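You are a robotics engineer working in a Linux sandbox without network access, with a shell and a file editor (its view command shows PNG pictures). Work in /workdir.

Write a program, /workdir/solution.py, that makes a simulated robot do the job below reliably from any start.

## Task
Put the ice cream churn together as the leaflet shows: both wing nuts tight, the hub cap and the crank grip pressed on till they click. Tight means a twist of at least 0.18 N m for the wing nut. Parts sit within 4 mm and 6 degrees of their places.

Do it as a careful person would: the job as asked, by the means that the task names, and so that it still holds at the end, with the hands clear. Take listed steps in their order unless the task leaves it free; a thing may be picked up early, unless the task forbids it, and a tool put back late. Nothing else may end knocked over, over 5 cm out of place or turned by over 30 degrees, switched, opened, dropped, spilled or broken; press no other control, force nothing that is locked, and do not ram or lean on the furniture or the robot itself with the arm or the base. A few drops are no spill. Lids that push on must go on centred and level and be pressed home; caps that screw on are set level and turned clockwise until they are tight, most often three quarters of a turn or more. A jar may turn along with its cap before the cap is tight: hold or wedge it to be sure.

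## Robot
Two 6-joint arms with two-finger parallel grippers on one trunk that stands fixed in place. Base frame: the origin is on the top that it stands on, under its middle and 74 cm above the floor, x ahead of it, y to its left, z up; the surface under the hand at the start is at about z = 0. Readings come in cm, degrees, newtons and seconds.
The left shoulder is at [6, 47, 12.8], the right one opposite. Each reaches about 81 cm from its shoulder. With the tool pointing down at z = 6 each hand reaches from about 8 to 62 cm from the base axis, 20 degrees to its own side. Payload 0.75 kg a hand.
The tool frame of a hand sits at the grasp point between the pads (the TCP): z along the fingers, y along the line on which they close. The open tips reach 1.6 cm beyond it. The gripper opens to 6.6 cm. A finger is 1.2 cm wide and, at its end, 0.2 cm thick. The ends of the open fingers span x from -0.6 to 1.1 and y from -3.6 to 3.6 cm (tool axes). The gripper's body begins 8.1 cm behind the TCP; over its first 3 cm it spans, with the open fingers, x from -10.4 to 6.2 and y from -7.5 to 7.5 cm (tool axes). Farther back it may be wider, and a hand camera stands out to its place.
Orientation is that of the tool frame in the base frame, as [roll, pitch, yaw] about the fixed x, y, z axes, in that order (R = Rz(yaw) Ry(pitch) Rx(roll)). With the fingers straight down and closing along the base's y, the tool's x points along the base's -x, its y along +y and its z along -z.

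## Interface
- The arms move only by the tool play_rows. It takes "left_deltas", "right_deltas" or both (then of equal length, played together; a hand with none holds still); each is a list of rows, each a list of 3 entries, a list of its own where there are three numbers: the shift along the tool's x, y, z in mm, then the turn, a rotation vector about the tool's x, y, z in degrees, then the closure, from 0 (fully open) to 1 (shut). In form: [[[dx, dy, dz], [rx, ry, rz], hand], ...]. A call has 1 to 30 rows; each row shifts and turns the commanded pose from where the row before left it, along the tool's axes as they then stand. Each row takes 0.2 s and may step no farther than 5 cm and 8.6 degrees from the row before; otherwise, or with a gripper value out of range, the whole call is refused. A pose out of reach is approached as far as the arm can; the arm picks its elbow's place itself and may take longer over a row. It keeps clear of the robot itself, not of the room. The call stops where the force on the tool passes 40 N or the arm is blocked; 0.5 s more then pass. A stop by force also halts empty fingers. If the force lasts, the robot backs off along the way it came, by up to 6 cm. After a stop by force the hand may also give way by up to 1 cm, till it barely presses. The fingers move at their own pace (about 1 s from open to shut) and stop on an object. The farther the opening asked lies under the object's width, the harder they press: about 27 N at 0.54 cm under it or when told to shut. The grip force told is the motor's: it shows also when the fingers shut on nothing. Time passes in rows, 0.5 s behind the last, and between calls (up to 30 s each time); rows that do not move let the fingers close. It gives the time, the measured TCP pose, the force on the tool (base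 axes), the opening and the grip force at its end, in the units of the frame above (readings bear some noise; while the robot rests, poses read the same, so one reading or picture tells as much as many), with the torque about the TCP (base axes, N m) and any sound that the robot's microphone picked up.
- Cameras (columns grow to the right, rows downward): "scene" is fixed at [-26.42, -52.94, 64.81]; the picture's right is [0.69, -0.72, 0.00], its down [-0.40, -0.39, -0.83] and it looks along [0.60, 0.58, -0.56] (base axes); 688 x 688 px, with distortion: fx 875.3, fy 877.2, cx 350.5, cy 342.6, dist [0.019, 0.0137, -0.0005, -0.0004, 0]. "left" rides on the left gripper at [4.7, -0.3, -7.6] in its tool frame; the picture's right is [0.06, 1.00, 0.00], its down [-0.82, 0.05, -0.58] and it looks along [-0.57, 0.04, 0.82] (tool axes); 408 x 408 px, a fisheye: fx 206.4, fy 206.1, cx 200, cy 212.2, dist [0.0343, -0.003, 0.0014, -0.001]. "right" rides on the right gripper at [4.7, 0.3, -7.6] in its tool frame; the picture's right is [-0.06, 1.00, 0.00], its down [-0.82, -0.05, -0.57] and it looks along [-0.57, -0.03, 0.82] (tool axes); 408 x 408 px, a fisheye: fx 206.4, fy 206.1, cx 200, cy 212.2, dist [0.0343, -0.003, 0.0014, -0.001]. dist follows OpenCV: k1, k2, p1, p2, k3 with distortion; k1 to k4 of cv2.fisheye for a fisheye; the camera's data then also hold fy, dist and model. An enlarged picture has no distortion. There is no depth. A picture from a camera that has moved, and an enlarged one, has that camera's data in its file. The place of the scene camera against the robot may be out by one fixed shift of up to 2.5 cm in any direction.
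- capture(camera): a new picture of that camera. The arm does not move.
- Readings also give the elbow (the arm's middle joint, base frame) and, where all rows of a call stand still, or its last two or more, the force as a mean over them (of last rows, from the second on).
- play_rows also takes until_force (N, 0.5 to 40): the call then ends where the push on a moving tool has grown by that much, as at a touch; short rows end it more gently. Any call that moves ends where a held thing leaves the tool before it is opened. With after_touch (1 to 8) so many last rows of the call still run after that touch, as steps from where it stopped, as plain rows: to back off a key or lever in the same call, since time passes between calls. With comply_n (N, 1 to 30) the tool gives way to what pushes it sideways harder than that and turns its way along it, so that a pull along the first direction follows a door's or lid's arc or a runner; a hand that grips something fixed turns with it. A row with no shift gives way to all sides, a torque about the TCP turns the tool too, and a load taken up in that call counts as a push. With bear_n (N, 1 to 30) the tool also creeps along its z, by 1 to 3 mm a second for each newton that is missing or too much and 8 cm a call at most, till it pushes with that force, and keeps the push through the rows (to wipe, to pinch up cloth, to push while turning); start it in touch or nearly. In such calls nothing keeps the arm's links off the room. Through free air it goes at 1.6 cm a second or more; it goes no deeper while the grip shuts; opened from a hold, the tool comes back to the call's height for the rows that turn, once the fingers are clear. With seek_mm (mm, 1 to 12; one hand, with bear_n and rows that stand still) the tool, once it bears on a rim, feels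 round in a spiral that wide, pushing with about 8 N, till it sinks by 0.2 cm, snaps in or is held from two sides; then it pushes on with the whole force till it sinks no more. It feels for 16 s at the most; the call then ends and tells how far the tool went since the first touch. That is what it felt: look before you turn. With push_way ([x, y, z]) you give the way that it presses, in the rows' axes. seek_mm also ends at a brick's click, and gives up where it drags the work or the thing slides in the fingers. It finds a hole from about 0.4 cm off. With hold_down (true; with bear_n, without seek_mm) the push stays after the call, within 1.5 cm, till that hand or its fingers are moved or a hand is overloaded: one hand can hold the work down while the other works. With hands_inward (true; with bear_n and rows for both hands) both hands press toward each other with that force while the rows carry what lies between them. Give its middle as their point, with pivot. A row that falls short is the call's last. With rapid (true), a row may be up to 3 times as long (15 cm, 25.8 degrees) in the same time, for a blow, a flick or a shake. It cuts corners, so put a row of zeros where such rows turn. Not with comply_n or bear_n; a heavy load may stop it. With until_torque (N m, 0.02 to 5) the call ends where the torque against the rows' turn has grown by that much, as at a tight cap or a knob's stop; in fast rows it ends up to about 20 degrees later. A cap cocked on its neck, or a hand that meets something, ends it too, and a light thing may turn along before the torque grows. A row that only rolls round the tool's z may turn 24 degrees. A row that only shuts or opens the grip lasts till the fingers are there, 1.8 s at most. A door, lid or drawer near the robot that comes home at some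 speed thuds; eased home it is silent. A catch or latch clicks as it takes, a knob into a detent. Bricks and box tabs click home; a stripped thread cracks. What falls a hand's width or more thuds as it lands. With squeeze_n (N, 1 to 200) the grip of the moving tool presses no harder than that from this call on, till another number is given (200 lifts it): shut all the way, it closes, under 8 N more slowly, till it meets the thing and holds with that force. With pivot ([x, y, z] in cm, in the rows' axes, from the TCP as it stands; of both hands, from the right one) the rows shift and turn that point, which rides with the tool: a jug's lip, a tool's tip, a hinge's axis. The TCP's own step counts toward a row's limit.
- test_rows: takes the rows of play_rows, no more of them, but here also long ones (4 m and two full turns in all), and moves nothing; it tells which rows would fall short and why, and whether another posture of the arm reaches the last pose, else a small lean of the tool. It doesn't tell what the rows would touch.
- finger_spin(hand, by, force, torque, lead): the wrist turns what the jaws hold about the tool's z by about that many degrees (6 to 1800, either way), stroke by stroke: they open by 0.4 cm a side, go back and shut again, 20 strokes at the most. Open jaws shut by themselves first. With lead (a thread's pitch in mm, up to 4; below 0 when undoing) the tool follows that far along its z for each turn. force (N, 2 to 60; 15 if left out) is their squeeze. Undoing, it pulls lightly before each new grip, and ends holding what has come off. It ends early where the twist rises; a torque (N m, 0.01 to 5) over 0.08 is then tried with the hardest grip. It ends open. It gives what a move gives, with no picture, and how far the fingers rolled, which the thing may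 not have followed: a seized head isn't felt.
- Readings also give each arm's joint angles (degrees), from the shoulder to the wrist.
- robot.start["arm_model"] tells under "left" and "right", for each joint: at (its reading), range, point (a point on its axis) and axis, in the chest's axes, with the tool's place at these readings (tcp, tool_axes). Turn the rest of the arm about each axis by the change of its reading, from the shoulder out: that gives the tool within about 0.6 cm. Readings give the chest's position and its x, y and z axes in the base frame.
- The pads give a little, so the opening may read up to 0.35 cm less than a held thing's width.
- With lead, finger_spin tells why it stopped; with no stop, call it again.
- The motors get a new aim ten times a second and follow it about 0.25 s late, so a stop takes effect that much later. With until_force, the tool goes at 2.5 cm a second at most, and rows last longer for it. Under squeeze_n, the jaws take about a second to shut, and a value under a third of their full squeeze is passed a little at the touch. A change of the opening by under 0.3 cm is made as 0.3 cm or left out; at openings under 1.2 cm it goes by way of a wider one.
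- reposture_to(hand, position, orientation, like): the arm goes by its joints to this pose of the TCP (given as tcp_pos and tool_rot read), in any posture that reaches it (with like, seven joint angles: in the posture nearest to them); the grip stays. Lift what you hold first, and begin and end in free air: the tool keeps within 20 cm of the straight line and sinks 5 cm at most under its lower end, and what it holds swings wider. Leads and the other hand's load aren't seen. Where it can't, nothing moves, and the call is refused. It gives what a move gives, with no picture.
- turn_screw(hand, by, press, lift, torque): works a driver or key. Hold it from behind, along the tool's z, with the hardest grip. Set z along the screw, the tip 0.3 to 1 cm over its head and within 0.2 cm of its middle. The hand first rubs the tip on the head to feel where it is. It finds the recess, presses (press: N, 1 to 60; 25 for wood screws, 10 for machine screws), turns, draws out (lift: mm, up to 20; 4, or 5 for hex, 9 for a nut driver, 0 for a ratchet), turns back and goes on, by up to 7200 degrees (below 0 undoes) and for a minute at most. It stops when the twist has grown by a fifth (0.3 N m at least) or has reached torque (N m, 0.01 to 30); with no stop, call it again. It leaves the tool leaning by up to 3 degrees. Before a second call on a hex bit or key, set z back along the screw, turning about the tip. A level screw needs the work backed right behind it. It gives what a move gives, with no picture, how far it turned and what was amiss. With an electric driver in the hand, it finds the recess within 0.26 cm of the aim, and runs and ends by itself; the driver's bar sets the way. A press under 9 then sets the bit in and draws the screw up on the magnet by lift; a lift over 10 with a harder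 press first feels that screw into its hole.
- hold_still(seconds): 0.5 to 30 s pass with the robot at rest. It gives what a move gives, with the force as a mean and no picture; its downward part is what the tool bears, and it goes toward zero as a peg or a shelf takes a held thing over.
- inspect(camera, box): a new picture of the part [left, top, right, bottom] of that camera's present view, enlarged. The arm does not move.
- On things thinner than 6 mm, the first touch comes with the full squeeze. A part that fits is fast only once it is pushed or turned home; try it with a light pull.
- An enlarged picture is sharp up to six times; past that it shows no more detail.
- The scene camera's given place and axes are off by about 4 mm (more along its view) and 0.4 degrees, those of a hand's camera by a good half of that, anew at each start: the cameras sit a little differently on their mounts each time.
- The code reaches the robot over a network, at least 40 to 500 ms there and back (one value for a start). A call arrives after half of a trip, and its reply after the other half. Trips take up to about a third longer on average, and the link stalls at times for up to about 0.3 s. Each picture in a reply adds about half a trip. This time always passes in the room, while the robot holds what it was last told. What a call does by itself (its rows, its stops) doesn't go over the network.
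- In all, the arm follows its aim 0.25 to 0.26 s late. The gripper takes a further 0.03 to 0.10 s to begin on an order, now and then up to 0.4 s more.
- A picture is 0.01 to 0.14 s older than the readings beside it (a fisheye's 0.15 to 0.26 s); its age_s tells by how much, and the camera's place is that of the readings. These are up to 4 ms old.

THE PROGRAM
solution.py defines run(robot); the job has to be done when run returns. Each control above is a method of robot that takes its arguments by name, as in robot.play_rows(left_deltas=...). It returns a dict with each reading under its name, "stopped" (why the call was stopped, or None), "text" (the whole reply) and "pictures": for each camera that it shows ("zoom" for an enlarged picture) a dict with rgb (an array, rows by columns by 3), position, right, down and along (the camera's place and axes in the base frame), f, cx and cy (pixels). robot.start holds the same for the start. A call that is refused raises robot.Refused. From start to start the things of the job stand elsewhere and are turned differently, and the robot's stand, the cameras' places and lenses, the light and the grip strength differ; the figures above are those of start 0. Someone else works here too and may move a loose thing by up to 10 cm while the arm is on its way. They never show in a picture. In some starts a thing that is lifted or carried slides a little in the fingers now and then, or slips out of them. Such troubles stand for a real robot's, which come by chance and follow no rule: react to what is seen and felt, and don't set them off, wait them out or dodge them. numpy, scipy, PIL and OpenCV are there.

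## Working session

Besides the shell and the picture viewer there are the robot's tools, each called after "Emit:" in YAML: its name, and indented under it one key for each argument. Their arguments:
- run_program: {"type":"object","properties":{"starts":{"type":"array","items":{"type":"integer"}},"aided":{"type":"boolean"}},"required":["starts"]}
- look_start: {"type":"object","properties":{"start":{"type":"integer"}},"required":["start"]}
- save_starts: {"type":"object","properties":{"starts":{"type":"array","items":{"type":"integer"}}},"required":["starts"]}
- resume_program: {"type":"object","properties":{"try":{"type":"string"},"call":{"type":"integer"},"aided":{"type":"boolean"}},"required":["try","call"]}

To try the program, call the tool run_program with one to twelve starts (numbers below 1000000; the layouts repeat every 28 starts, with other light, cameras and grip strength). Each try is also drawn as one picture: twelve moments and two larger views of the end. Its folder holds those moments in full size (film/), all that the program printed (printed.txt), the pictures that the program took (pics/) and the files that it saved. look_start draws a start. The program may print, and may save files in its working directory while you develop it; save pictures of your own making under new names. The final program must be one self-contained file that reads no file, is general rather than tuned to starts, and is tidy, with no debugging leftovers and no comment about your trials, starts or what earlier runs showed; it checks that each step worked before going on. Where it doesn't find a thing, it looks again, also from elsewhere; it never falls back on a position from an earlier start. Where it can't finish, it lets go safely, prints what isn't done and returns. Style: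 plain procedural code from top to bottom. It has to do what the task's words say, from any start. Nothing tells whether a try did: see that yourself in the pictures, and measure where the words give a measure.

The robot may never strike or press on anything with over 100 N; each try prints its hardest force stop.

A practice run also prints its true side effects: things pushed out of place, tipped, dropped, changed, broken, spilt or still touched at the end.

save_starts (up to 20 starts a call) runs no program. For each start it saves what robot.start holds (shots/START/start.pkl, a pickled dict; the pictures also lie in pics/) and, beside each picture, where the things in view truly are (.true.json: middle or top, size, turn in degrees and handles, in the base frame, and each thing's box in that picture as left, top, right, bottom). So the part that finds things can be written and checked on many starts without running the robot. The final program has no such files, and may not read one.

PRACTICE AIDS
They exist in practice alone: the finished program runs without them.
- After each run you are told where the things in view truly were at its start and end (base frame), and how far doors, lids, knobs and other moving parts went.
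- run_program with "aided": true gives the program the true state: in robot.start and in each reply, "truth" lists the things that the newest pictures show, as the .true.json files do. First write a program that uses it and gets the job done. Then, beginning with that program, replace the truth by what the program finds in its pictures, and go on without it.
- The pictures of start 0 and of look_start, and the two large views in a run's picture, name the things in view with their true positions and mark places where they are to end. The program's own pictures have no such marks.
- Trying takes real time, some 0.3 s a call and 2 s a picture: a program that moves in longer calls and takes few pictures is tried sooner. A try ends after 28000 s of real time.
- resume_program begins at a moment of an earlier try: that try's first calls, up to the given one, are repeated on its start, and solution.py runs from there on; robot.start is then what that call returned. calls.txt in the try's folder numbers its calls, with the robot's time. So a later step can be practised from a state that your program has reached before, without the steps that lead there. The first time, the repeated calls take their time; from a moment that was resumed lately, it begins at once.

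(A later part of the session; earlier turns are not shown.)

View /workdir/pics/a.png

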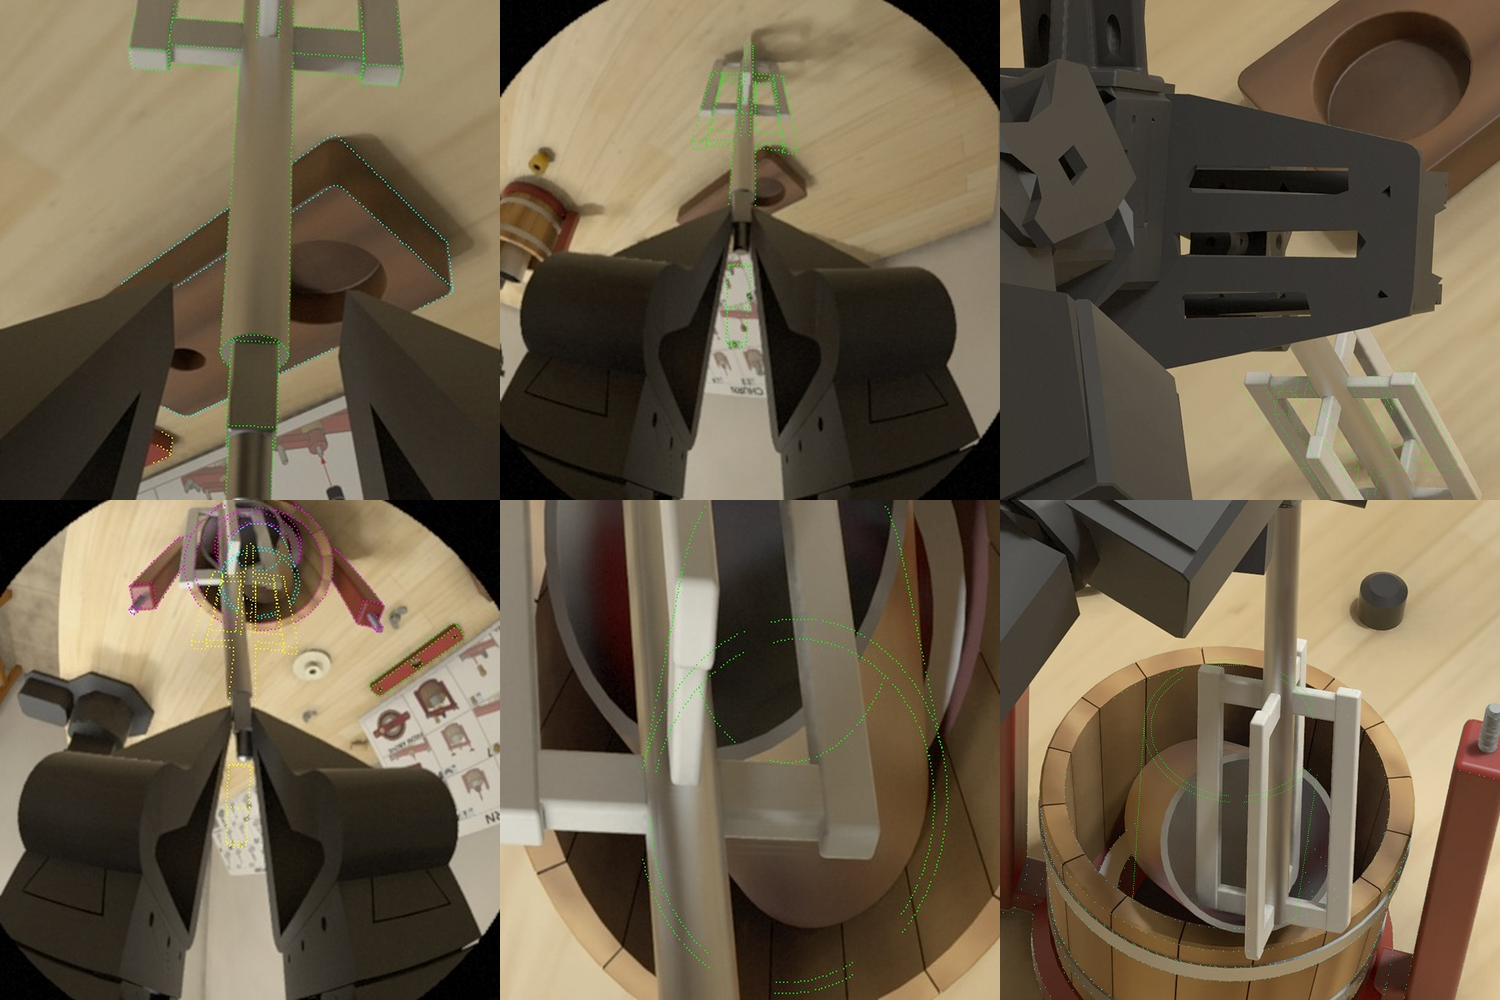

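```bash
cd /workdir; for f in $(grep -l "left the tool" runs/0[23]*/log.txt runs/04*/log.txt); do echo "== $f"; grep -B4 -A7 "play_rows stopped: stopped.*left the tool" $f | grep -v "^Setback" | grep -v -E "f206|scene f" | cut -c1-120 | head -12; done 2>/dev/null | head -130
```

```text
== runs/029_start0/log.txt
[345]   pic 124 right camera f624 first nut 0.72
[354]   pic 126 right camera f506 first nut 0.76
[355] play_rows stopped: stopped in row 10 (right hand): the held thing left the tool; the commanded pose is now the mea
[360]   recognise scene [21.6 -8.8  0.5] first nut 0.00
[360]   pic 129
[361]   recognise scene [24.  64.8  0.5] first nut 0.00
[361]   pic 130
[362]   recognise scene [23.6 69.6  0.5] first nut 0.00
== runs/030_start16/log.txt
[550]   pic 209 left camera f591 tub 0.72 bridge 0.78 crank 0.77 second nut 0.72
[553]    lined [-0.01  0.02 -0.06]
[554] play_rows stopped: stopped in row 4 (left hand): the held thing left the tool; the commanded pose is now the measu
[559]   pic 212 left camera f529 second nut 0.67
[565]   pic 215 left camera f550 second nut 0.58
[567] play_rows stopped: stopped in row 5 (left hand): the held thing left the tool; the commanded pose is now the measu
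[576]   recognise left camera [22.8 23.6  0.5] second nut 0.69
[576]   pic 219
[576] plan second nut left tilt 10 None
== runs/030_start2/log.txt
[435]   pic 167 right camera f471 tub 0.40 bridge 0.25 block 0.35 first nut 0.50
[435]   nut held [ 0.53 -0.09  0.09]
[435]    truth first nut [26.4, 17.4, 18.4] yaw -155.0 tilt 0 | belief-truth [-0.46 -0.1   0.03] yaw 1 tilt 0.6
[436] play_rows stopped: stopped in row 4 (right hand): the held thing left the tool; the commanded pose is now the meas
[441]   recognise scene [ 39.6 -27.2   0.5] first nut 0.00
[441]   pic 170
[442]   recognise scene [ 38.8 -30.8   0.5] first nut 0.00
[442]   pic 171
[443]   recognise scene [ 30.4 -36.    0.5] first nut 0.00
== runs/030_start3/log.txt
[623] play_rows stopped: None ['stops so far: 1'] {}
[626]   pic 276 right camera f520 first nut 0.75
[627] play_rows stopped: stopped in row 5 (right hand): the held thing left the tool; the commanded pose is now the meas
[628] play_rows stopped: None ['stops so far: 1'] {}
[630]   recognise scene [38.8  8.   0.5] first nut 0.00
[630]   pic 279
[631]   recognise scene [ 35.6 -50.    0.5] first nut 0.00
[631]   pic 280
== runs/030_start6/log.txt
[422]   pic 157 left camera f597 tub 0.71 bridge 0.76 crank 0.68 first nut 0.75
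[423] play_rows stopped: stopped in row 3 (left hand): the held thing left the tool; the commanded pose is now the measu
[429]   recognise scene [12.  -2.8  0.5] first nut 0.61
[429]   pic 160
[430]   recognise scene [39.6 64.4  0.5] first nut 0.00
[430]   pic 161
[431]   recognise scene [36.4 66.   0.5] first nut 0.00
== runs/033_start1/log.txt
[511]    truth first nut [33.0, 18.2, 17.8] yaw 71.0 tilt 0 | belief-truth [-0.07 -0.02  0.03] yaw 71 tilt 0.6
[513]     fork [-0.08  0.09  0.08] free False begin -72
[521]     more 64.3456904756234 0.10004385523544829
[522]     more 75.73781039430504 0.35009126625909637
[523] play_rows stopped: stopped in row 4 (left hand): the held thing left the tool; the commanded pose is now the measu
[526] stance left (np.float64(-46.6624818716019), 0) -145.0
[535]   pic 192 left camera f599 tub 0.66 bridge 0.78 first nut 0.63
[535]   seated? first nut [-0.01 -0.03 -0.56] lean 0.3 turn 1.5
[538]     fork [ 0.08  0.07 -0.07] free False begin -18
[541]     more 30.660667798805054 0.2099431604379517
[542]     more 34.96128796824299 0.3099727680203344
[543]     more 35.25822831624743 0.36997769791248347
== runs/033_start12/log.txt
[231]   pic 89 right camera f504 bridge 0.83
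[233] play_rows stopped: stopped in row 9 (right hand): the held thing left the tool; the commanded pose is now the meas
[236]   recognise scene [ 32.32 -19.03   0.7 ] bridge 0.82
[236]   pic 93
[236] plan bridge right tilt 10 None
[243]   pic 95 right camera f734 bridge 0.82
--
[514]    truth first nut [26.0, -3.2, 17.8] yaw -173.0 tilt 0 | belief-truth [-0.09  0.04  0.11] yaw 7 tilt 0.9
[518]     fork [ 0.    0.11 -0.03] free False begin -78
[527]     more 74.89233020197686 0.21008835306081033
[529]     more 95.9886682579538 0.5001314808220975
[530] play_rows stopped: stopped in row 4 (right hand): the held thing left the tool; the commanded pose is now the meas
== runs/033_start2/log.txt
[515]     more 62.629531154821365 0.2600561683022959
[516]     more 64.23209603751074 0.29004766352691036
[517]     more 65.03135104126646 0.30002564641215956
[518]     more 65.63062564905759 0.3200092549694782
[519] play_rows stopped: stopped in row 4 (left hand): the held thing left the tool; the commanded pose is now the measu
[522] stance left (np.float64(-56.14102932952846), 0) -145.0
[530]   pic 208 left camera f558 tub 0.62 bridge 0.76 first nut 0.61
[530]   seated? first nut [ 0.01 -0.04 -0.51] lean 0.9 turn -0.4
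[532]     fork [-0.01 -0.    0.03] free False begin -28
[535]     more 20.563701847226493 0.30978585809225134
[536]     more 21.063304996208583 0.31983801662132944
[537]     more 21.662831157014722 0.3298151287596468
== runs/033_start3/log.txt
[503]    truth first nut [31.1, -7.3, 17.8] yaw -26.0 tilt 0 | belief-truth [-0.05  0.02  0.04] yaw -27 tilt 0.7
[505]     fork [-0.08 -0.02  0.06] free False begin -141
[509]     more -73.42727999646952 0.11001633803807649
[510]     more -63.02506045359753 0.3798231256005817
[511] play_rows stopped: stopped in row 4 (right hand): the held thing left the tool; the commanded pose is now the meas
[514] stance right (np.float64(12.63527406456842), 0) -145.0
[522]   pic 197 right camera f576 tub 0.70 bridge 0.73 first nut 0.70
[522]   seated? first nut [-0.02 -0.02 -0.54] lean 0.4 turn -4.0
--
[742] play_rows stopped: None ['stops so far: 3, the hardest at 58 N'] {}
[743] play_rows stopped: None ['stops so far: 3, the hardest at 58 N'] {}
[744] play_rows stopped: None ['stops so far: 3, the hardest at 58 N'] {}
== runs/033_start4/log.txt
[470]   nut z 16.87 coasted 3
[470]    truth first nut [30.4, 13.3, 17.8] yaw -97.0 tilt 0 | belief-truth [-0.07  0.04  0.08] yaw -97 tilt 1.0
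[473]     fork [ 0.01 -0.01  0.04] free False begin -137
[484]     more 51.756083749554236 0.4099519416623331
[485] play_rows stopped: stopped in row 3 (left hand): the held thing left the tool; the commanded pose is now the measu
[488] stance left (np.float64(-53.63577169887283), 0) -145.0
[497]   pic 190 left camera f579 tub 0.70 bridge 0.76 first nut 0.66
[497]   seated? first nut [ 0.05  0.04 -0.52] lean 0.5 turn -3.4
== runs/033_start9/log.txt
[604]     more 67.5454739125506 0.28976844055817136
[605]     more 68.64756414250573 0.27004343092148836
[606]     more 69.44682307236909 0.2804032987284475
[607]     more 70.14686994709965 0.35028624163641126
[608] play_rows stopped: stopped in row 4 (left hand): the held thing left the tool; the commanded pose is now the measu
[611] stance left (np.float64(-75.5584056381833), 6) -115.0
[619]   pic 220 left camera f560 tub 0.68 bridge 0.73 first nut 0.65 bush 0.76
[619]   seated? first nut [-0.03  0.03 -0.52] lean 0.8 turn 1.5
--
[766]    truth second nut [17.5, -5.5, 17.8] yaw -12.0 tilt 0 | belief-truth [-0.15  0.1   0.09] yaw -12 tilt 0.8
[768]     fork [ 0.08 -0.08 -0.06] free False begin -138
[773]     more -51.7041034976176 0.09003852884746956
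== runs/035_start12/log.txt
cycle 2 setback the first nut cannot be set down as it is held roll -0
[186]   pic 84 right camera f523 first nut 0.71
[187] play_rows stopped: stopped in row 16 (right hand): the held thing left the tool; the commanded pose is now the mea
Traceback (most recent call last):
  File "solution.py", line 2123, in main
    set_down(robot,hand,name,stops)
    ~~~~~~~~^^^^^^^^^^^^^^^^^^^^^^^
  File "solution.py", line 1550, in set_down
    goal = poses[choose_pose(hand, name, poses, LIFT)]
```

```bash
cd /workdir && ls && wc -l parts/*.py && cat parts/h_skills.py
```

```text
build.py
cal.py
cal2.py
dev
dims.json
dims.py
dims2.py
fing.py
mont.py
parts
parts_bak_029
parts_bak_032
parts_bak_036
pics
runs
shots
solution.py
src
start0
  166 parts/a_geometry.py
  192 parts/b_models.py
  190 parts/c_edges.py
  209 parts/d_belief.py
  264 parts/e_planning.py
  222 parts/f_motion.py
  230 parts/g_search.py
  457 parts/h_skills.py
  130 parts/i_job.py
 2060 total


# ---------------------------------------------------------------- taking and setting down

def middle_of(name):
    return apply(place_of(name), MESHES[kind(name)]['middle'])


def landmarks(name=None):
    """Things besides the named one that help to place the cameras."""
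    return [other for other in ('tub', 'block', 'bridge', 'crank')
            if other in frames and other != name and frames[other]['parent'] not in HANDS]


def take(robot, name, hand, same, grasp, anyhow=False):
    """Grips a part, lifts it and measures how it sits in the fingers."""
    def tool(back):
        T = levelled(name) @ grasp
        lowest = height_of(carried(T, finger_points(width)))
        to_table = lowest < 0.08 or (kind(name) == 'nut' and lean(place_of(name)) > 45 and lowest < 1)
        return T @ shift(0, 0, to_table * (lowest - 0.08) / -T[2, 2] - back)

    relabel(name, same)
    width, height = HOLDS[kind(name)][:2]
    park(robot, other_hand(hand))
    set_opening(robot, hand, opening_for(name, 2.2))
    travel(robot, hand, joints_for(hand, tool(BACK_OFF))[0])
    for back in (BACK_OFF, 2.5):
        settle(robot, hand, tool(back), 0.4)
        if look(robot, hand, [name, *landmarks(name)], apply(place_of(name), (0, 0, height)), 3.5, back > 3)[name] < 0.5:
            forget(name)
            middle = apply(last_places[name], MESHES[kind(name)]['middle'])
            if kind(name) not in LARGE:
                recognise(shoot(robot, hand, middle, 5), [name], middle * (1, 1, 0) + (0, 0, 0.5))
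            raise Setback('the %s is not as it was' % name)
        set_opening(robot, hand, opening_for(name, 1.3))
    settle(robot, hand, tool(0.6), 0.12)
    if wing_down(name):
        sink(robot, hand, lambda height: shift(0, 0, height) @ tool(0), 0.4)
        go_straight(robot, hand, place_of(hand))
    else:
        settle(robot, hand, tool(0), 0.12, tries=2)
    if norm(miss(hand, tool(0))) > 0.6:
        loosen(name, (0.5, 0.5, 0.5), 5)
        raise Setback('the hand does not get to the %s' % name)
    set_opening(robot, hand, 0)
    if not (0.5 if anyhow else width - 0.6) < arms[hand]['opening'] < width + 0.3:
        forget(name)
        raise Setback('the fingers missed the %s' % name)
    attach(name, hand)
    anchor = apply(frames[name]['pose'], (0, 0, height))
    assume(name, hand, shift(0, -anchor[1], 0) @ frames[name]['pose'], (0.2, 0.04, 0.2), (2, 4, 3), inv(frames[name]['pose']) @ shift(anchor))
    if anyhow:
        loosen(name, 0.3, (3, 3, 20), grip_point(name))
    elif kind(name) == 'nut':
        loosen(name, 0, (0, 0, 10))
    _, _, seat, entry, _, _ = SEATS[kind(name)]
    lowest = height_of(carried(place_of(name), skin(name)))
    retreat(robot, hand, (0, 0, LIFT if lowest < 1.5 else max(seat + entry + 2 - lowest, 1)))
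    look(robot, hand, [name], apply(place_of(name), (0, 0, height)), 3.5)


def choose_pose(hand, name, poses, rise):
    """Which of these poses suits the part best as it is now held?"""
    tools = poses @ inv(frames[name]['pose'])
    costs = pose_costs(hand, tools, rise, opening_for(name, 1.0), obstacles([name]))
    costs = costs + np.abs(joints_for(hand, tools)[0] - arms[hand]['joints'])[:, 5] / 400
    if not np.isfinite(costs.min()):
        raise Setback('the %s cannot be set down as it is held' % name)
    return costs.argmin()


def let_go(robot, hand, name, parent):
    go_straight(robot, hand, place_of(hand))
    attach(name, parent)
    loosen(name, 0.15, 2)
    set_opening(robot, hand, opening_for(name, 1.2))
    retreat(robot, hand, -BACK_OFF * place_of(hand)[:3, 2])


def sink(robot, hand, tool, height):
    """Lowers the hand along tool(height) in short steps until something stops it. Gives the height reached."""
    pushes = []
    while height > -0.5:
        height = max(height - 0.6, -0.05) if height > 0.1 else height - 0.25
        pushes.append(go_straight(robot, hand, tool(height), 0.3)[hand + '_mean force'][2])
        lag = miss(hand, tool(height))[2]
        say('   sink %.2f' % height, miss(hand, tool(height)), pushes[-1])
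        if lag > (0.3 if height > 0 else 0.15) or (height < 0 and pushes[-1] > pushes[0] + 9):
            break
    return height + lag


def set_down(robot, hand, name, poses):
    """Sets a held part on the table in one of these poses."""
    def tool(height):
        return shift(0, 0, height) @ goal @ inv(frames[name]['pose'])

    goal = poses[choose_pose(hand, name, poses, LIFT)]
    travel(robot, hand, joints_for(hand, tool(LIFT))[0])
    settle(robot, hand, tool(1.5), 0.3)
    look(robot, hand, [name, *landmarks(name)], middle_of(name), 3.5)
    settle(robot, hand, tool(0.6), 0.2)
    sink(robot, hand, tool, 0.6)
    let_go(robot, hand, name, None)
    assume_resting(name, settled(name, place_of(name)), 0.4, 10)
    look(robot, hand, [name, *landmarks(name)], middle_of(name), 3.5)


# ---------------------------------------------------------------- putting parts on the tub

# For each kind: what it is first centred on and what at last, the height of its seat in the tub's frame,
# the height above that at which it enters, how true it must be there, and how high it may stay when let go.
SEATS = {'can': ('tub', 'tub', 1.8, 8.0, 0.3, 0.3), 'dasher': ('can', 'can', 2.18, 11.2, 0.12, 0.3),
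         'lid': ('dasher', 'can', 12.74, 7.4, 0.12, 0.3), 'bridge': ('tub', 'tub', 15.62, 4.5, 0.2, 0.3),
         'bush': ('dasher', 'bridge', 15.8, 4.35, 0.12, 0.6), 'nut': ('tub', 'tub', 17.35, 0.2, 0.06, 0.33),
         'crank': ('dasher', 'dasher', 17.8, 2.35, 0.08, 0.45), 'cap': ('dasher', 'dasher', 19.3, 0.85, 0.08, 0.45),
         'grip': ('crank', 'crank', 18.5, 2.05, 0.08, 1.5)}


def fitted():
    return [name for name in PARTS if name in frames and frames[name]['parent'] == 'tub']


def seats_for(name, centre):
    """The poses in the tub's frame that a part may take, centred on another part."""
    sort, height = kind(name), SEATS[kind(name)][2]
    if sort == 'nut':
        taken = [frames[other]['pose'][0, 3] for other in fitted() if kind(other) == 'nut' and other != name]
        return np.vstack([shift(x, 0, height) @ equal_frames('bush') for x in (STUD_X, -STUD_X) if all(x * t < 0 for t in taken)])
    T = inv(place_of('tub')) @ place_of(centre)
    if sort == 'grip':
        return T @ shift(CRANK_THROW, 0, 0.7) @ equal_frames(name)
    x, y, _ = apply(T, (0, 0, {'can': 11.5, 'dasher': 17.5}.get(centre, 0)))
    return shift(x, y, height) @ (rz(np.array([0, 180])) if sort == 'crank' else equal_frames(name))


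def off_seat(name):
    """A part's pose as seen from the nearest of its seats."""
    offs = inv(seats_for(name, SEATS[kind(name)][1])) @ inv(place_of('tub')) @ place_of(name)
    return min(offs, key=lambda T: norm(T[:3, 3]) + norm(turn_of(T)) / 100)


def watch_tub(robot):
    """Measures the tub with the scene camera, allowing for a push. If it has been moved far, finds it anew."""
    loosen('tub', (0.25, 0.25, 0), (0, 0, 2))
    picture = shoot(robot, 'scene', middle_of('tub'), 13)
    plain = study(picture, ['tub']).get('tub')
    if plain is None:
        return
    pushed = measure(picture, 'tub', max(plain, MATCH) + 0.04, ('tub', (1.3, 1.3, 0), (0, 0, 9))) or 0
    if pushed > plain + 0.04: say('  tub pushed', plain, pushed)
    if plain < MATCH and pushed < MATCH + 0.04:
        picture = shoot(robot, 'scene', middle_of('tub'), 24)
        score, T = best_guess(picture, 'tub', [middle_of('tub')], 11)
        say('  tub anew', score)
        if score > MATCH + 0.05:
            T = max(T @ equal_frames('tub'), key=lambda U: U[:3, 0] @ place_of('tub')[:3, 0])
            assume_resting('tub', settled('tub', T), 1.5, 5)
            measure(picture, 'tub')


def crank_axis(name):
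    """The upright axis that the crank swings round, in a part's frame."""
    return inv(place_of(name)) @ shift(place_of('crank')[:3, 3])


def follow_crank(picture, name):
    """Finds the crank, or the grip on it, anew if it has swung round. Gives how well it then matches."""
    saved = snapshot()
    find_turn(picture, name, crank_axis(name), 360)
    loosen(name, (0.05, 0.05, 0.1), (1, 1, 5), crank_axis(name))
    score = study(picture, [name]).get(name) or 0
    say('  crank followed', name, score)
    return score if score > MATCH + 0.05 else go_back(saved) or 0


def look_at_churn(robot, hand, name, height=0.0):
    """Measures a part together with the tub and the parts that show on it. Gives how well the part matched."""
    watch_tub(robot)
    for other in fitted():
        loose = other in ('dasher', 'crank', 'bridge')
        loosen(other, (0.03, 0.03, 0.02), (0.1, 0.1, 2) if loose else 0.1)
    shown = [other for other in fitted() if other not in ('can', 'lid') or 'bridge' not in fitted()]
    pointer = 'grip' if 'grip' in fitted() else 'crank'
    if pointer == 'grip':
        loosen('grip', 0, (0, 0, 2), crank_axis('grip'))
    scores = look(robot, hand, sorted({name, *landmarks(), *shown}), apply(place_of(name), (0, 0, height)), 3.5)
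    for camera in (hand, 'scene'):
        if pointer in fitted() and scores[pointer] < MATCH:
            scores[pointer] = follow_crank(shoot(robot, camera, place_of('crank')[:3, 3] + (0, 0, 1.5), 8), pointer)
    if pointer == 'grip':
        # On its pin, the grip shows better than the crank itself where that points.
        hub = frames['crank']['pose'][:3, 3]
        throw = (frames['grip']['pose'][:3, 3] - hub) * (1, 1, 0)
        if abs(norm(throw) - CRANK_THROW) < 0.6:
            assume('crank', 'tub', shift(hub) @ rz(heading(throw)) @ ry(2.5), 0.02, 0.3)
    return scores[name]


def shows(robot, hand, name):
    """Is a part on the churn to be seen about where it is believed to be?"""
    height = MESHES[kind(name)]['points'][:, 2].max() - 0.8
    if look_at_churn(robot, hand, name, height) >= MATCH:
        return True
    loosen(name, (0.25, 0.25, 0.7), 6)
    find_turn(shoot(robot, hand, middle_of(name), 3.5), name)
    return look_at_churn(robot, hand, name, height) >= MATCH


def seated(name):
    off = off_seat(name)
    say('  seated?', name, off[:3, 3], 'lean %.1f' % lean(off), 'turn %.1f' % heading(off[:3, 0]))
    return norm(off[:2, 3]) < 0.6 and off[2, 3] < SEATS[kind(name)][5] + 0.2 and lean(off) < 12


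def confirm(robot, hand, name):
    """Makes sure that a part is on its seat. One that has clicked is never taken for lost or loose."""
    if not shows(robot, hand, name):
        if name not in latched:
            forget(name)
        raise Setback('the %s is not to be seen on its seat' % name)
    if not seated(name) and name not in latched:
        attach(name, None)
        raise Setback('the %s is not on its seat' % name)


def line_up(robot, hand, tool, height, within, points):
    """Comes down to just above a height in small steps, anew until the points on the tool arrive true."""
    for last in (False, False, True):
        for above in (0.9, 0.6, 0.35):
            step_to(robot, hand, tool(height + above), 0.5)
        say('   lined', miss(hand, tool(height + 0.35), points))
        if last or norm(miss(hand, tool(height + 0.35), points)[:2]) < within:
            return
        step_to(robot, hand, tool(height + 1.3), 0.5)


def feel_round(robot, hand, tool, height, radius, swing):
    """Rubs a part that has caught on an edge round in a spiral, out and back, with a light push."""
    t = np.linspace(0, 1, 28)
    r = radius * np.minimum((t / 0.75) ** 0.7, (1 - t) / 0.25)
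    way = [tool(height - 0.05, shift(x, y, 0) @ rz(a)) for x, y, a in zip(r * np.cos(22 * t), r * np.sin(22 * t), swing * np.sin(9.4 * t))]
    follow(robot, hand, [joints_for(hand, T)[0] for T in way], (0, 0, -4))
    say('   felt round', height, '->', height + miss(hand, tool(height))[2])
    return height + miss(hand, tool(height))[2]


def push_down(robot, hand, forces):
    """Pushes straight down, harder and harder, until it clicks."""
    T, aim, push = place_of(hand), np.zeros(3), 0
    downward = joints_for(hand, shift(0, 0, -0.3) @ T)[0] - arms[hand]['joints']
    for force in forces:
        if 'click' in heard or push > 31:
            return
        aim = np.r_[np.clip(aim - 0.4 * miss(hand, T), -0.5, 0.5)[:2], min(miss(hand, T)[2], 0) - 0.05]
        command = command_for(hand, joints_for(hand, shift(aim) @ T)[0], downward, (0, 0, -force))
        r = send(robot, hand, [command] * 3)
        push = r[hand + '_mean force'][2]
        say('   press', force, miss(hand, T), r[hand + '_mean force'])


def put_on(robot, hand, name):
    """Carries a held part to the tub, lowers it to its seat and lets go."""
    def tool(height, nudge=np.eye(4)):
        entry, seat = seats_for(name, guide)[k], seats_for(name, base)[k]
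        T = between(seat, entry, [np.clip((height - 1.1) / 0.6, 0, 1)])[0] @ shift(0, 0, height) @ nudge
        return place_of('tub') @ T @ inv(frames[name]['pose'])

    guide, base, _, height, within, highest = SEATS[kind(name)]
    watch_tub(robot)
    k = choose_pose(hand, name, place_of('tub') @ seats_for(name, base), height + 2)
    if name == 'bridge':
        # From right above, the bridge hides the tub from the hand's camera.
        beside = tool(height + 2) @ shift(0, np.array([8, -8]), 0)
        travel(robot, hand, joints_for(hand, beside[reach_room(hand, beside).argmax()])[0])
        look_at_churn(robot, hand, name)
    travel(robot, hand, joints_for(hand, tool(height + 2))[0])
    for _ in range(5):
        for _ in range(2):
            settle(robot, hand, tool(height + 1.2), 0.2, tries=3)
            look_at_churn(robot, hand, name)
            if norm(miss(hand, tool(height + 1.2))) < 0.3:
                break
        holes = [(STUD_X, 0, 0), (-STUD_X, 0, 0)] if name == 'bridge' else [(0, 0, 0)]
        line_up(robot, hand, tool, height, within, apply(frames[name]['pose'], holes))
        height, within = sink(robot, hand, tool, height + 0.35), 0.08
        if kind(name) == 'nut':
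            look_at_churn(robot, hand, name)
            say('  nut held', off_seat(name)[:3, 3]); against_truth([name], 'tub')
            if norm(off_seat(name)[:2, 3]) < 0.17 and off_seat(name)[2, 3] < highest:
                break
            height = SEATS['nut'][3]
            step_to(robot, hand, shift(0, 0, 1.2) @ place_of(hand), 0.5)
            continue
        while height > highest:
            caught, height = height, feel_round(robot, hand, tool, height, 0.22, {'crank': 8, 'bridge': 1}.get(name, 0))
            if height > caught - 0.2:
                break
            height = sink(robot, hand, tool, height)
        say('  stopped at', height); against_truth([name], 'tub')
        if height < highest:
            break
    else:
        raise Setback('the %s does not go in' % name)
    if name == 'bush':
        push_down(robot, hand, range(4, 23, 3))
    if name == 'crank':
        # A swing to either side, as wide as the square's play, lines the dasher up as well.
        follow(robot, hand, [joints_for(hand, tool(height + 0.05, rz(angle)))[0] for angle in (3, 5, 5, 5, 0, -5, -5, -5, -2, 0)])
    let_go(robot, hand, name, 'tub')
    if name == 'crank':
        loosen(name, 0, (0, 4, 0))
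    confirm(robot, hand, name)


# ---------------------------------------------------------------- working with the fingertips

TIP_X = 0.4


def tip_at(point, stance, roll, back=0.0, x=TIP_X):
    """The tool's pose with its fingertips at a point; a stance is the bearing and the tilt of the tool."""
    return shift(point) @ pointing(*stance) @ rz(roll) @ shift(-x, 0, -1.6 - back)


def choose_stance(name, point, sweeps, opening):
    """The hand, the stance and the first roll of the sweep that leave the most room."""
    options = [(hand, (heading(point - SHOULDER[hand]) + off, tilt), rolls) for hand in HANDS
               for tilt in (0, 6, 12, 18, 24) for off in range(-90, 91, 45) for rolls in sweeps]
    boxes, costs = obstacles([name]), []
    for hand, stance, rolls in options:
        ways = np.stack([tip_at(point, stance, rolls, back) for back in (0, 3)], 1)
        costs.append(awkwardness(hand, ways, opening, boxes).max() + (stance[1] / 12) ** 2 + norm(point - SHOULDER[hand]) / 40)
    if not np.isfinite(min(costs)):
        raise Setback('no hand gets at the %s' % name)
    hand, stance, rolls = options[np.argmin(costs)]
    return hand, stance, rolls[0]


def press_home(robot, name):
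    """Presses a part from above with the shut fingers until it clicks."""
    def tool(height):
        return tip_at(apply(place_of(name), (0, 0, top)) + (0, 0, height), stance, roll)

    top = MESHES[name]['points'][:, 2].max()
    hand, stance, roll = choose_stance(name, apply(place_of(name), (0, 0, top)), np.array([[-90], [90]]), 0)
    say('stance', hand, stance, roll)
    park(robot, other_hand(hand))
    set_opening(robot, hand, 4.8)
    travel(robot, hand, joints_for(hand, tool(3))[0])
    settle(robot, hand, tool(1.8), 0.2, tries=3)
    confirm(robot, hand, name)
    set_opening(robot, hand, 0.2)
    settle(robot, hand, tool(0.6), 0.1)
    say('touch at', sink(robot, hand, tool, 0.6))
    push_down(robot, hand, range(4, 43, 2))
    if 'click' in heard:
        latched.add(name)
    step_to(robot, hand, shift(0, 0, 1.0) @ place_of(hand), 0.3)
    retreat(robot, hand, (0, 0, 1.7))
    set_opening(robot, hand, 4.8)
    heard.clear()
    for other in {name, 'grip'} & set(fitted()):
        loosen(other, (0.2, 0.2, 0.4), 3)
    confirm(robot, hand, name)
    say('pressed', latched, off_seat(name)[:3, 3], frames[name]['pose'][:3, 3], lean(frames[name]['pose'])); against_truth([name, 'crank', 'grip'], 'tub')
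    if name == 'cap' and 'grip' in latched and lean(frames['grip']['pose']) < 4.8:
        # A cap that was levered off may have sprung back by itself: it then bears the whole push and holds the crank level.
        latched.add(name)
    if name not in latched:
        raise Setback('the %s has not clicked' % name)


def trim_crank(robot):
    """Leads the crank by its grip until it lies along the bridge."""
    def tool(back):
        return tip_at(apply(place_of('grip'), (0, 0, 2.2)), stance, roll, back)

    for _ in range(8):
        say('trim', heading(off_seat('crank')[:3, 0]))
        if abs(heading(off_seat('crank')[:3, 0])) < 2.5:
            return
        hand, stance, roll = choose_stance('grip', middle_of('grip'), np.arange(-90, 91, 15)[:, None], 4.2)
        park(robot, other_hand(hand))
        set_opening(robot, hand, 4.2)
        travel(robot, hand, joints_for(hand, tool(5))[0])
        settle(robot, hand, tool(3), 0.2, tries=3)
        confirm(robot, hand, 'grip')
        settle(robot, hand, tool(0), 0.1)
        set_opening(robot, hand, 2.3)
        swing, axis = rz(np.clip(-heading(off_seat('crank')[:3, 0]), -22, 22)), crank_axis('grip')
        relabel('grip', axis @ swing @ inv(axis))
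        loosen('grip', (0.2, 0.2, 0.05), 1)
        settle(robot, hand, tool(0), 0.05, tries=3)
        set_opening(robot, hand, 4.2)
        retreat(robot, hand, -3 * place_of(hand)[:3, 2])
        confirm(robot, hand, 'grip')
        against_truth(['crank', 'dasher', 'tub'])
    if abs(heading(off_seat('crank')[:3, 0])) > 5:
        raise Setback('the crank does not stay along the bridge')


# The half-open fingers straddle a nut's hub and drive its wings like a fork.
FORK_OPENING, CLEAR_OPENING, FORK_PLAY, STROKE = 2.15, 5.3, 43, 230
NUT_SEAT, PITCH, TIGHT = 16.8, 0.1, 0.32


def screw_down(robot, name):
    """Turns a nut that sits on its stud until it is tight: in swift strokes of the last joint while it runs free,
    then in short steps with both fingers bearing evenly on the wings."""
    def fork(roll, back=0.0, x=TIP_X):
        return tip_at(apply(place_of(name), (0, 0, 0.6 + stance[1] / 50)), stance, roll, back, x)

    def roll_of(frame):
        return heading((inv(fork(0)) @ place_of(frame))[:3, 0])

    def across():
        return first - 15 + (roll_of(name) - first + 15) % 180

    sweeps = np.array([[-145], [-115], [-85]]) + np.linspace(0, STROKE + 10, 9)
    hand, stance, first = choose_stance(name, apply(place_of(name), (0, 0, 0.9)), sweeps, CLEAR_OPENING)
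    say('stance', hand, stance, first)
    park(robot, other_hand(hand))
    set_opening(robot, hand, CLEAR_OPENING)
    travel(robot, hand, joints_for(hand, fork(across(), 3))[0])
    settle(robot, hand, fork(across(), 1.3), 0.2, tries=3)
    confirm(robot, hand, name)
    free = True
    for stroke in range(28):
        free = free and frames[name]['pose'][2, 3] > NUT_SEAT + 0.15
        begin, torque, x = across(), 0.0, 0 if free else TIP_X
        roll_by(robot, hand, begin - roll_of(hand), 22)
        settle(robot, hand, fork(begin, 0, x), 0.15, [(x, 0, 1.6)], tries=3)
        say('    fork', miss(hand, fork(begin, 0, x), [(x, 0, 1.6)]), 'free', free, 'begin %.0f' % begin)
        set_opening(robot, hand, FORK_OPENING)
        stopped = not free or roll_by(robot, hand, first + STROKE - begin, 20 if stroke else 9, until_torque=0.15)['stopped']
        while stopped and torque < TIGHT and roll_of(hand) < first + STROKE + (15 if torque > 0.1 else -5):
            step = max(np.clip((TIGHT - torque) / 0.016, 3, 18), begin + FORK_PLAY - 10 - roll_of(hand))
            reply = go_straight(robot, hand, fork(roll_of(hand) + step), 2.5)
            torque = -np.dot(reply[hand + '_torque'], place_of(hand)[:3, 2])
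            if torque > 0.08: say('    more', roll_of(hand), torque)
        turned = max(roll_of(hand) - begin - FORK_PLAY, 0)
        relabel(name, shift(0, 0, -turned * PITCH / 360) @ rz(-turned))
        loosen(name, (0.01, 0.01, 0.02), (0.2, 0.2, 8))
        set_opening(robot, hand, CLEAR_OPENING)
        watch_tub(robot)
        picture = shoot(robot, hand, middle_of(name), 3.5)
        study(picture, ['bridge'])
        was = place_of(name)
        find_turn(picture, name)
        if (study(picture, [name]).get(name) or 0) < MATCH:
            confirm(robot, hand, name)
        say('  nut z %.2f' % frames[name]['pose'][2, 3], 'coasted %.0f' % wrap(heading((inv(was) @ place_of(name))[:3, 0]), 180)); against_truth([name], 'tub')
        if torque >= TIGHT and frames[name]['pose'][2, 3] < NUT_SEAT + 0.25:
            return retreat(robot, hand, -4 * place_of(hand)[:3, 2])
    raise Setback('the %s does not get tight' % name)
```

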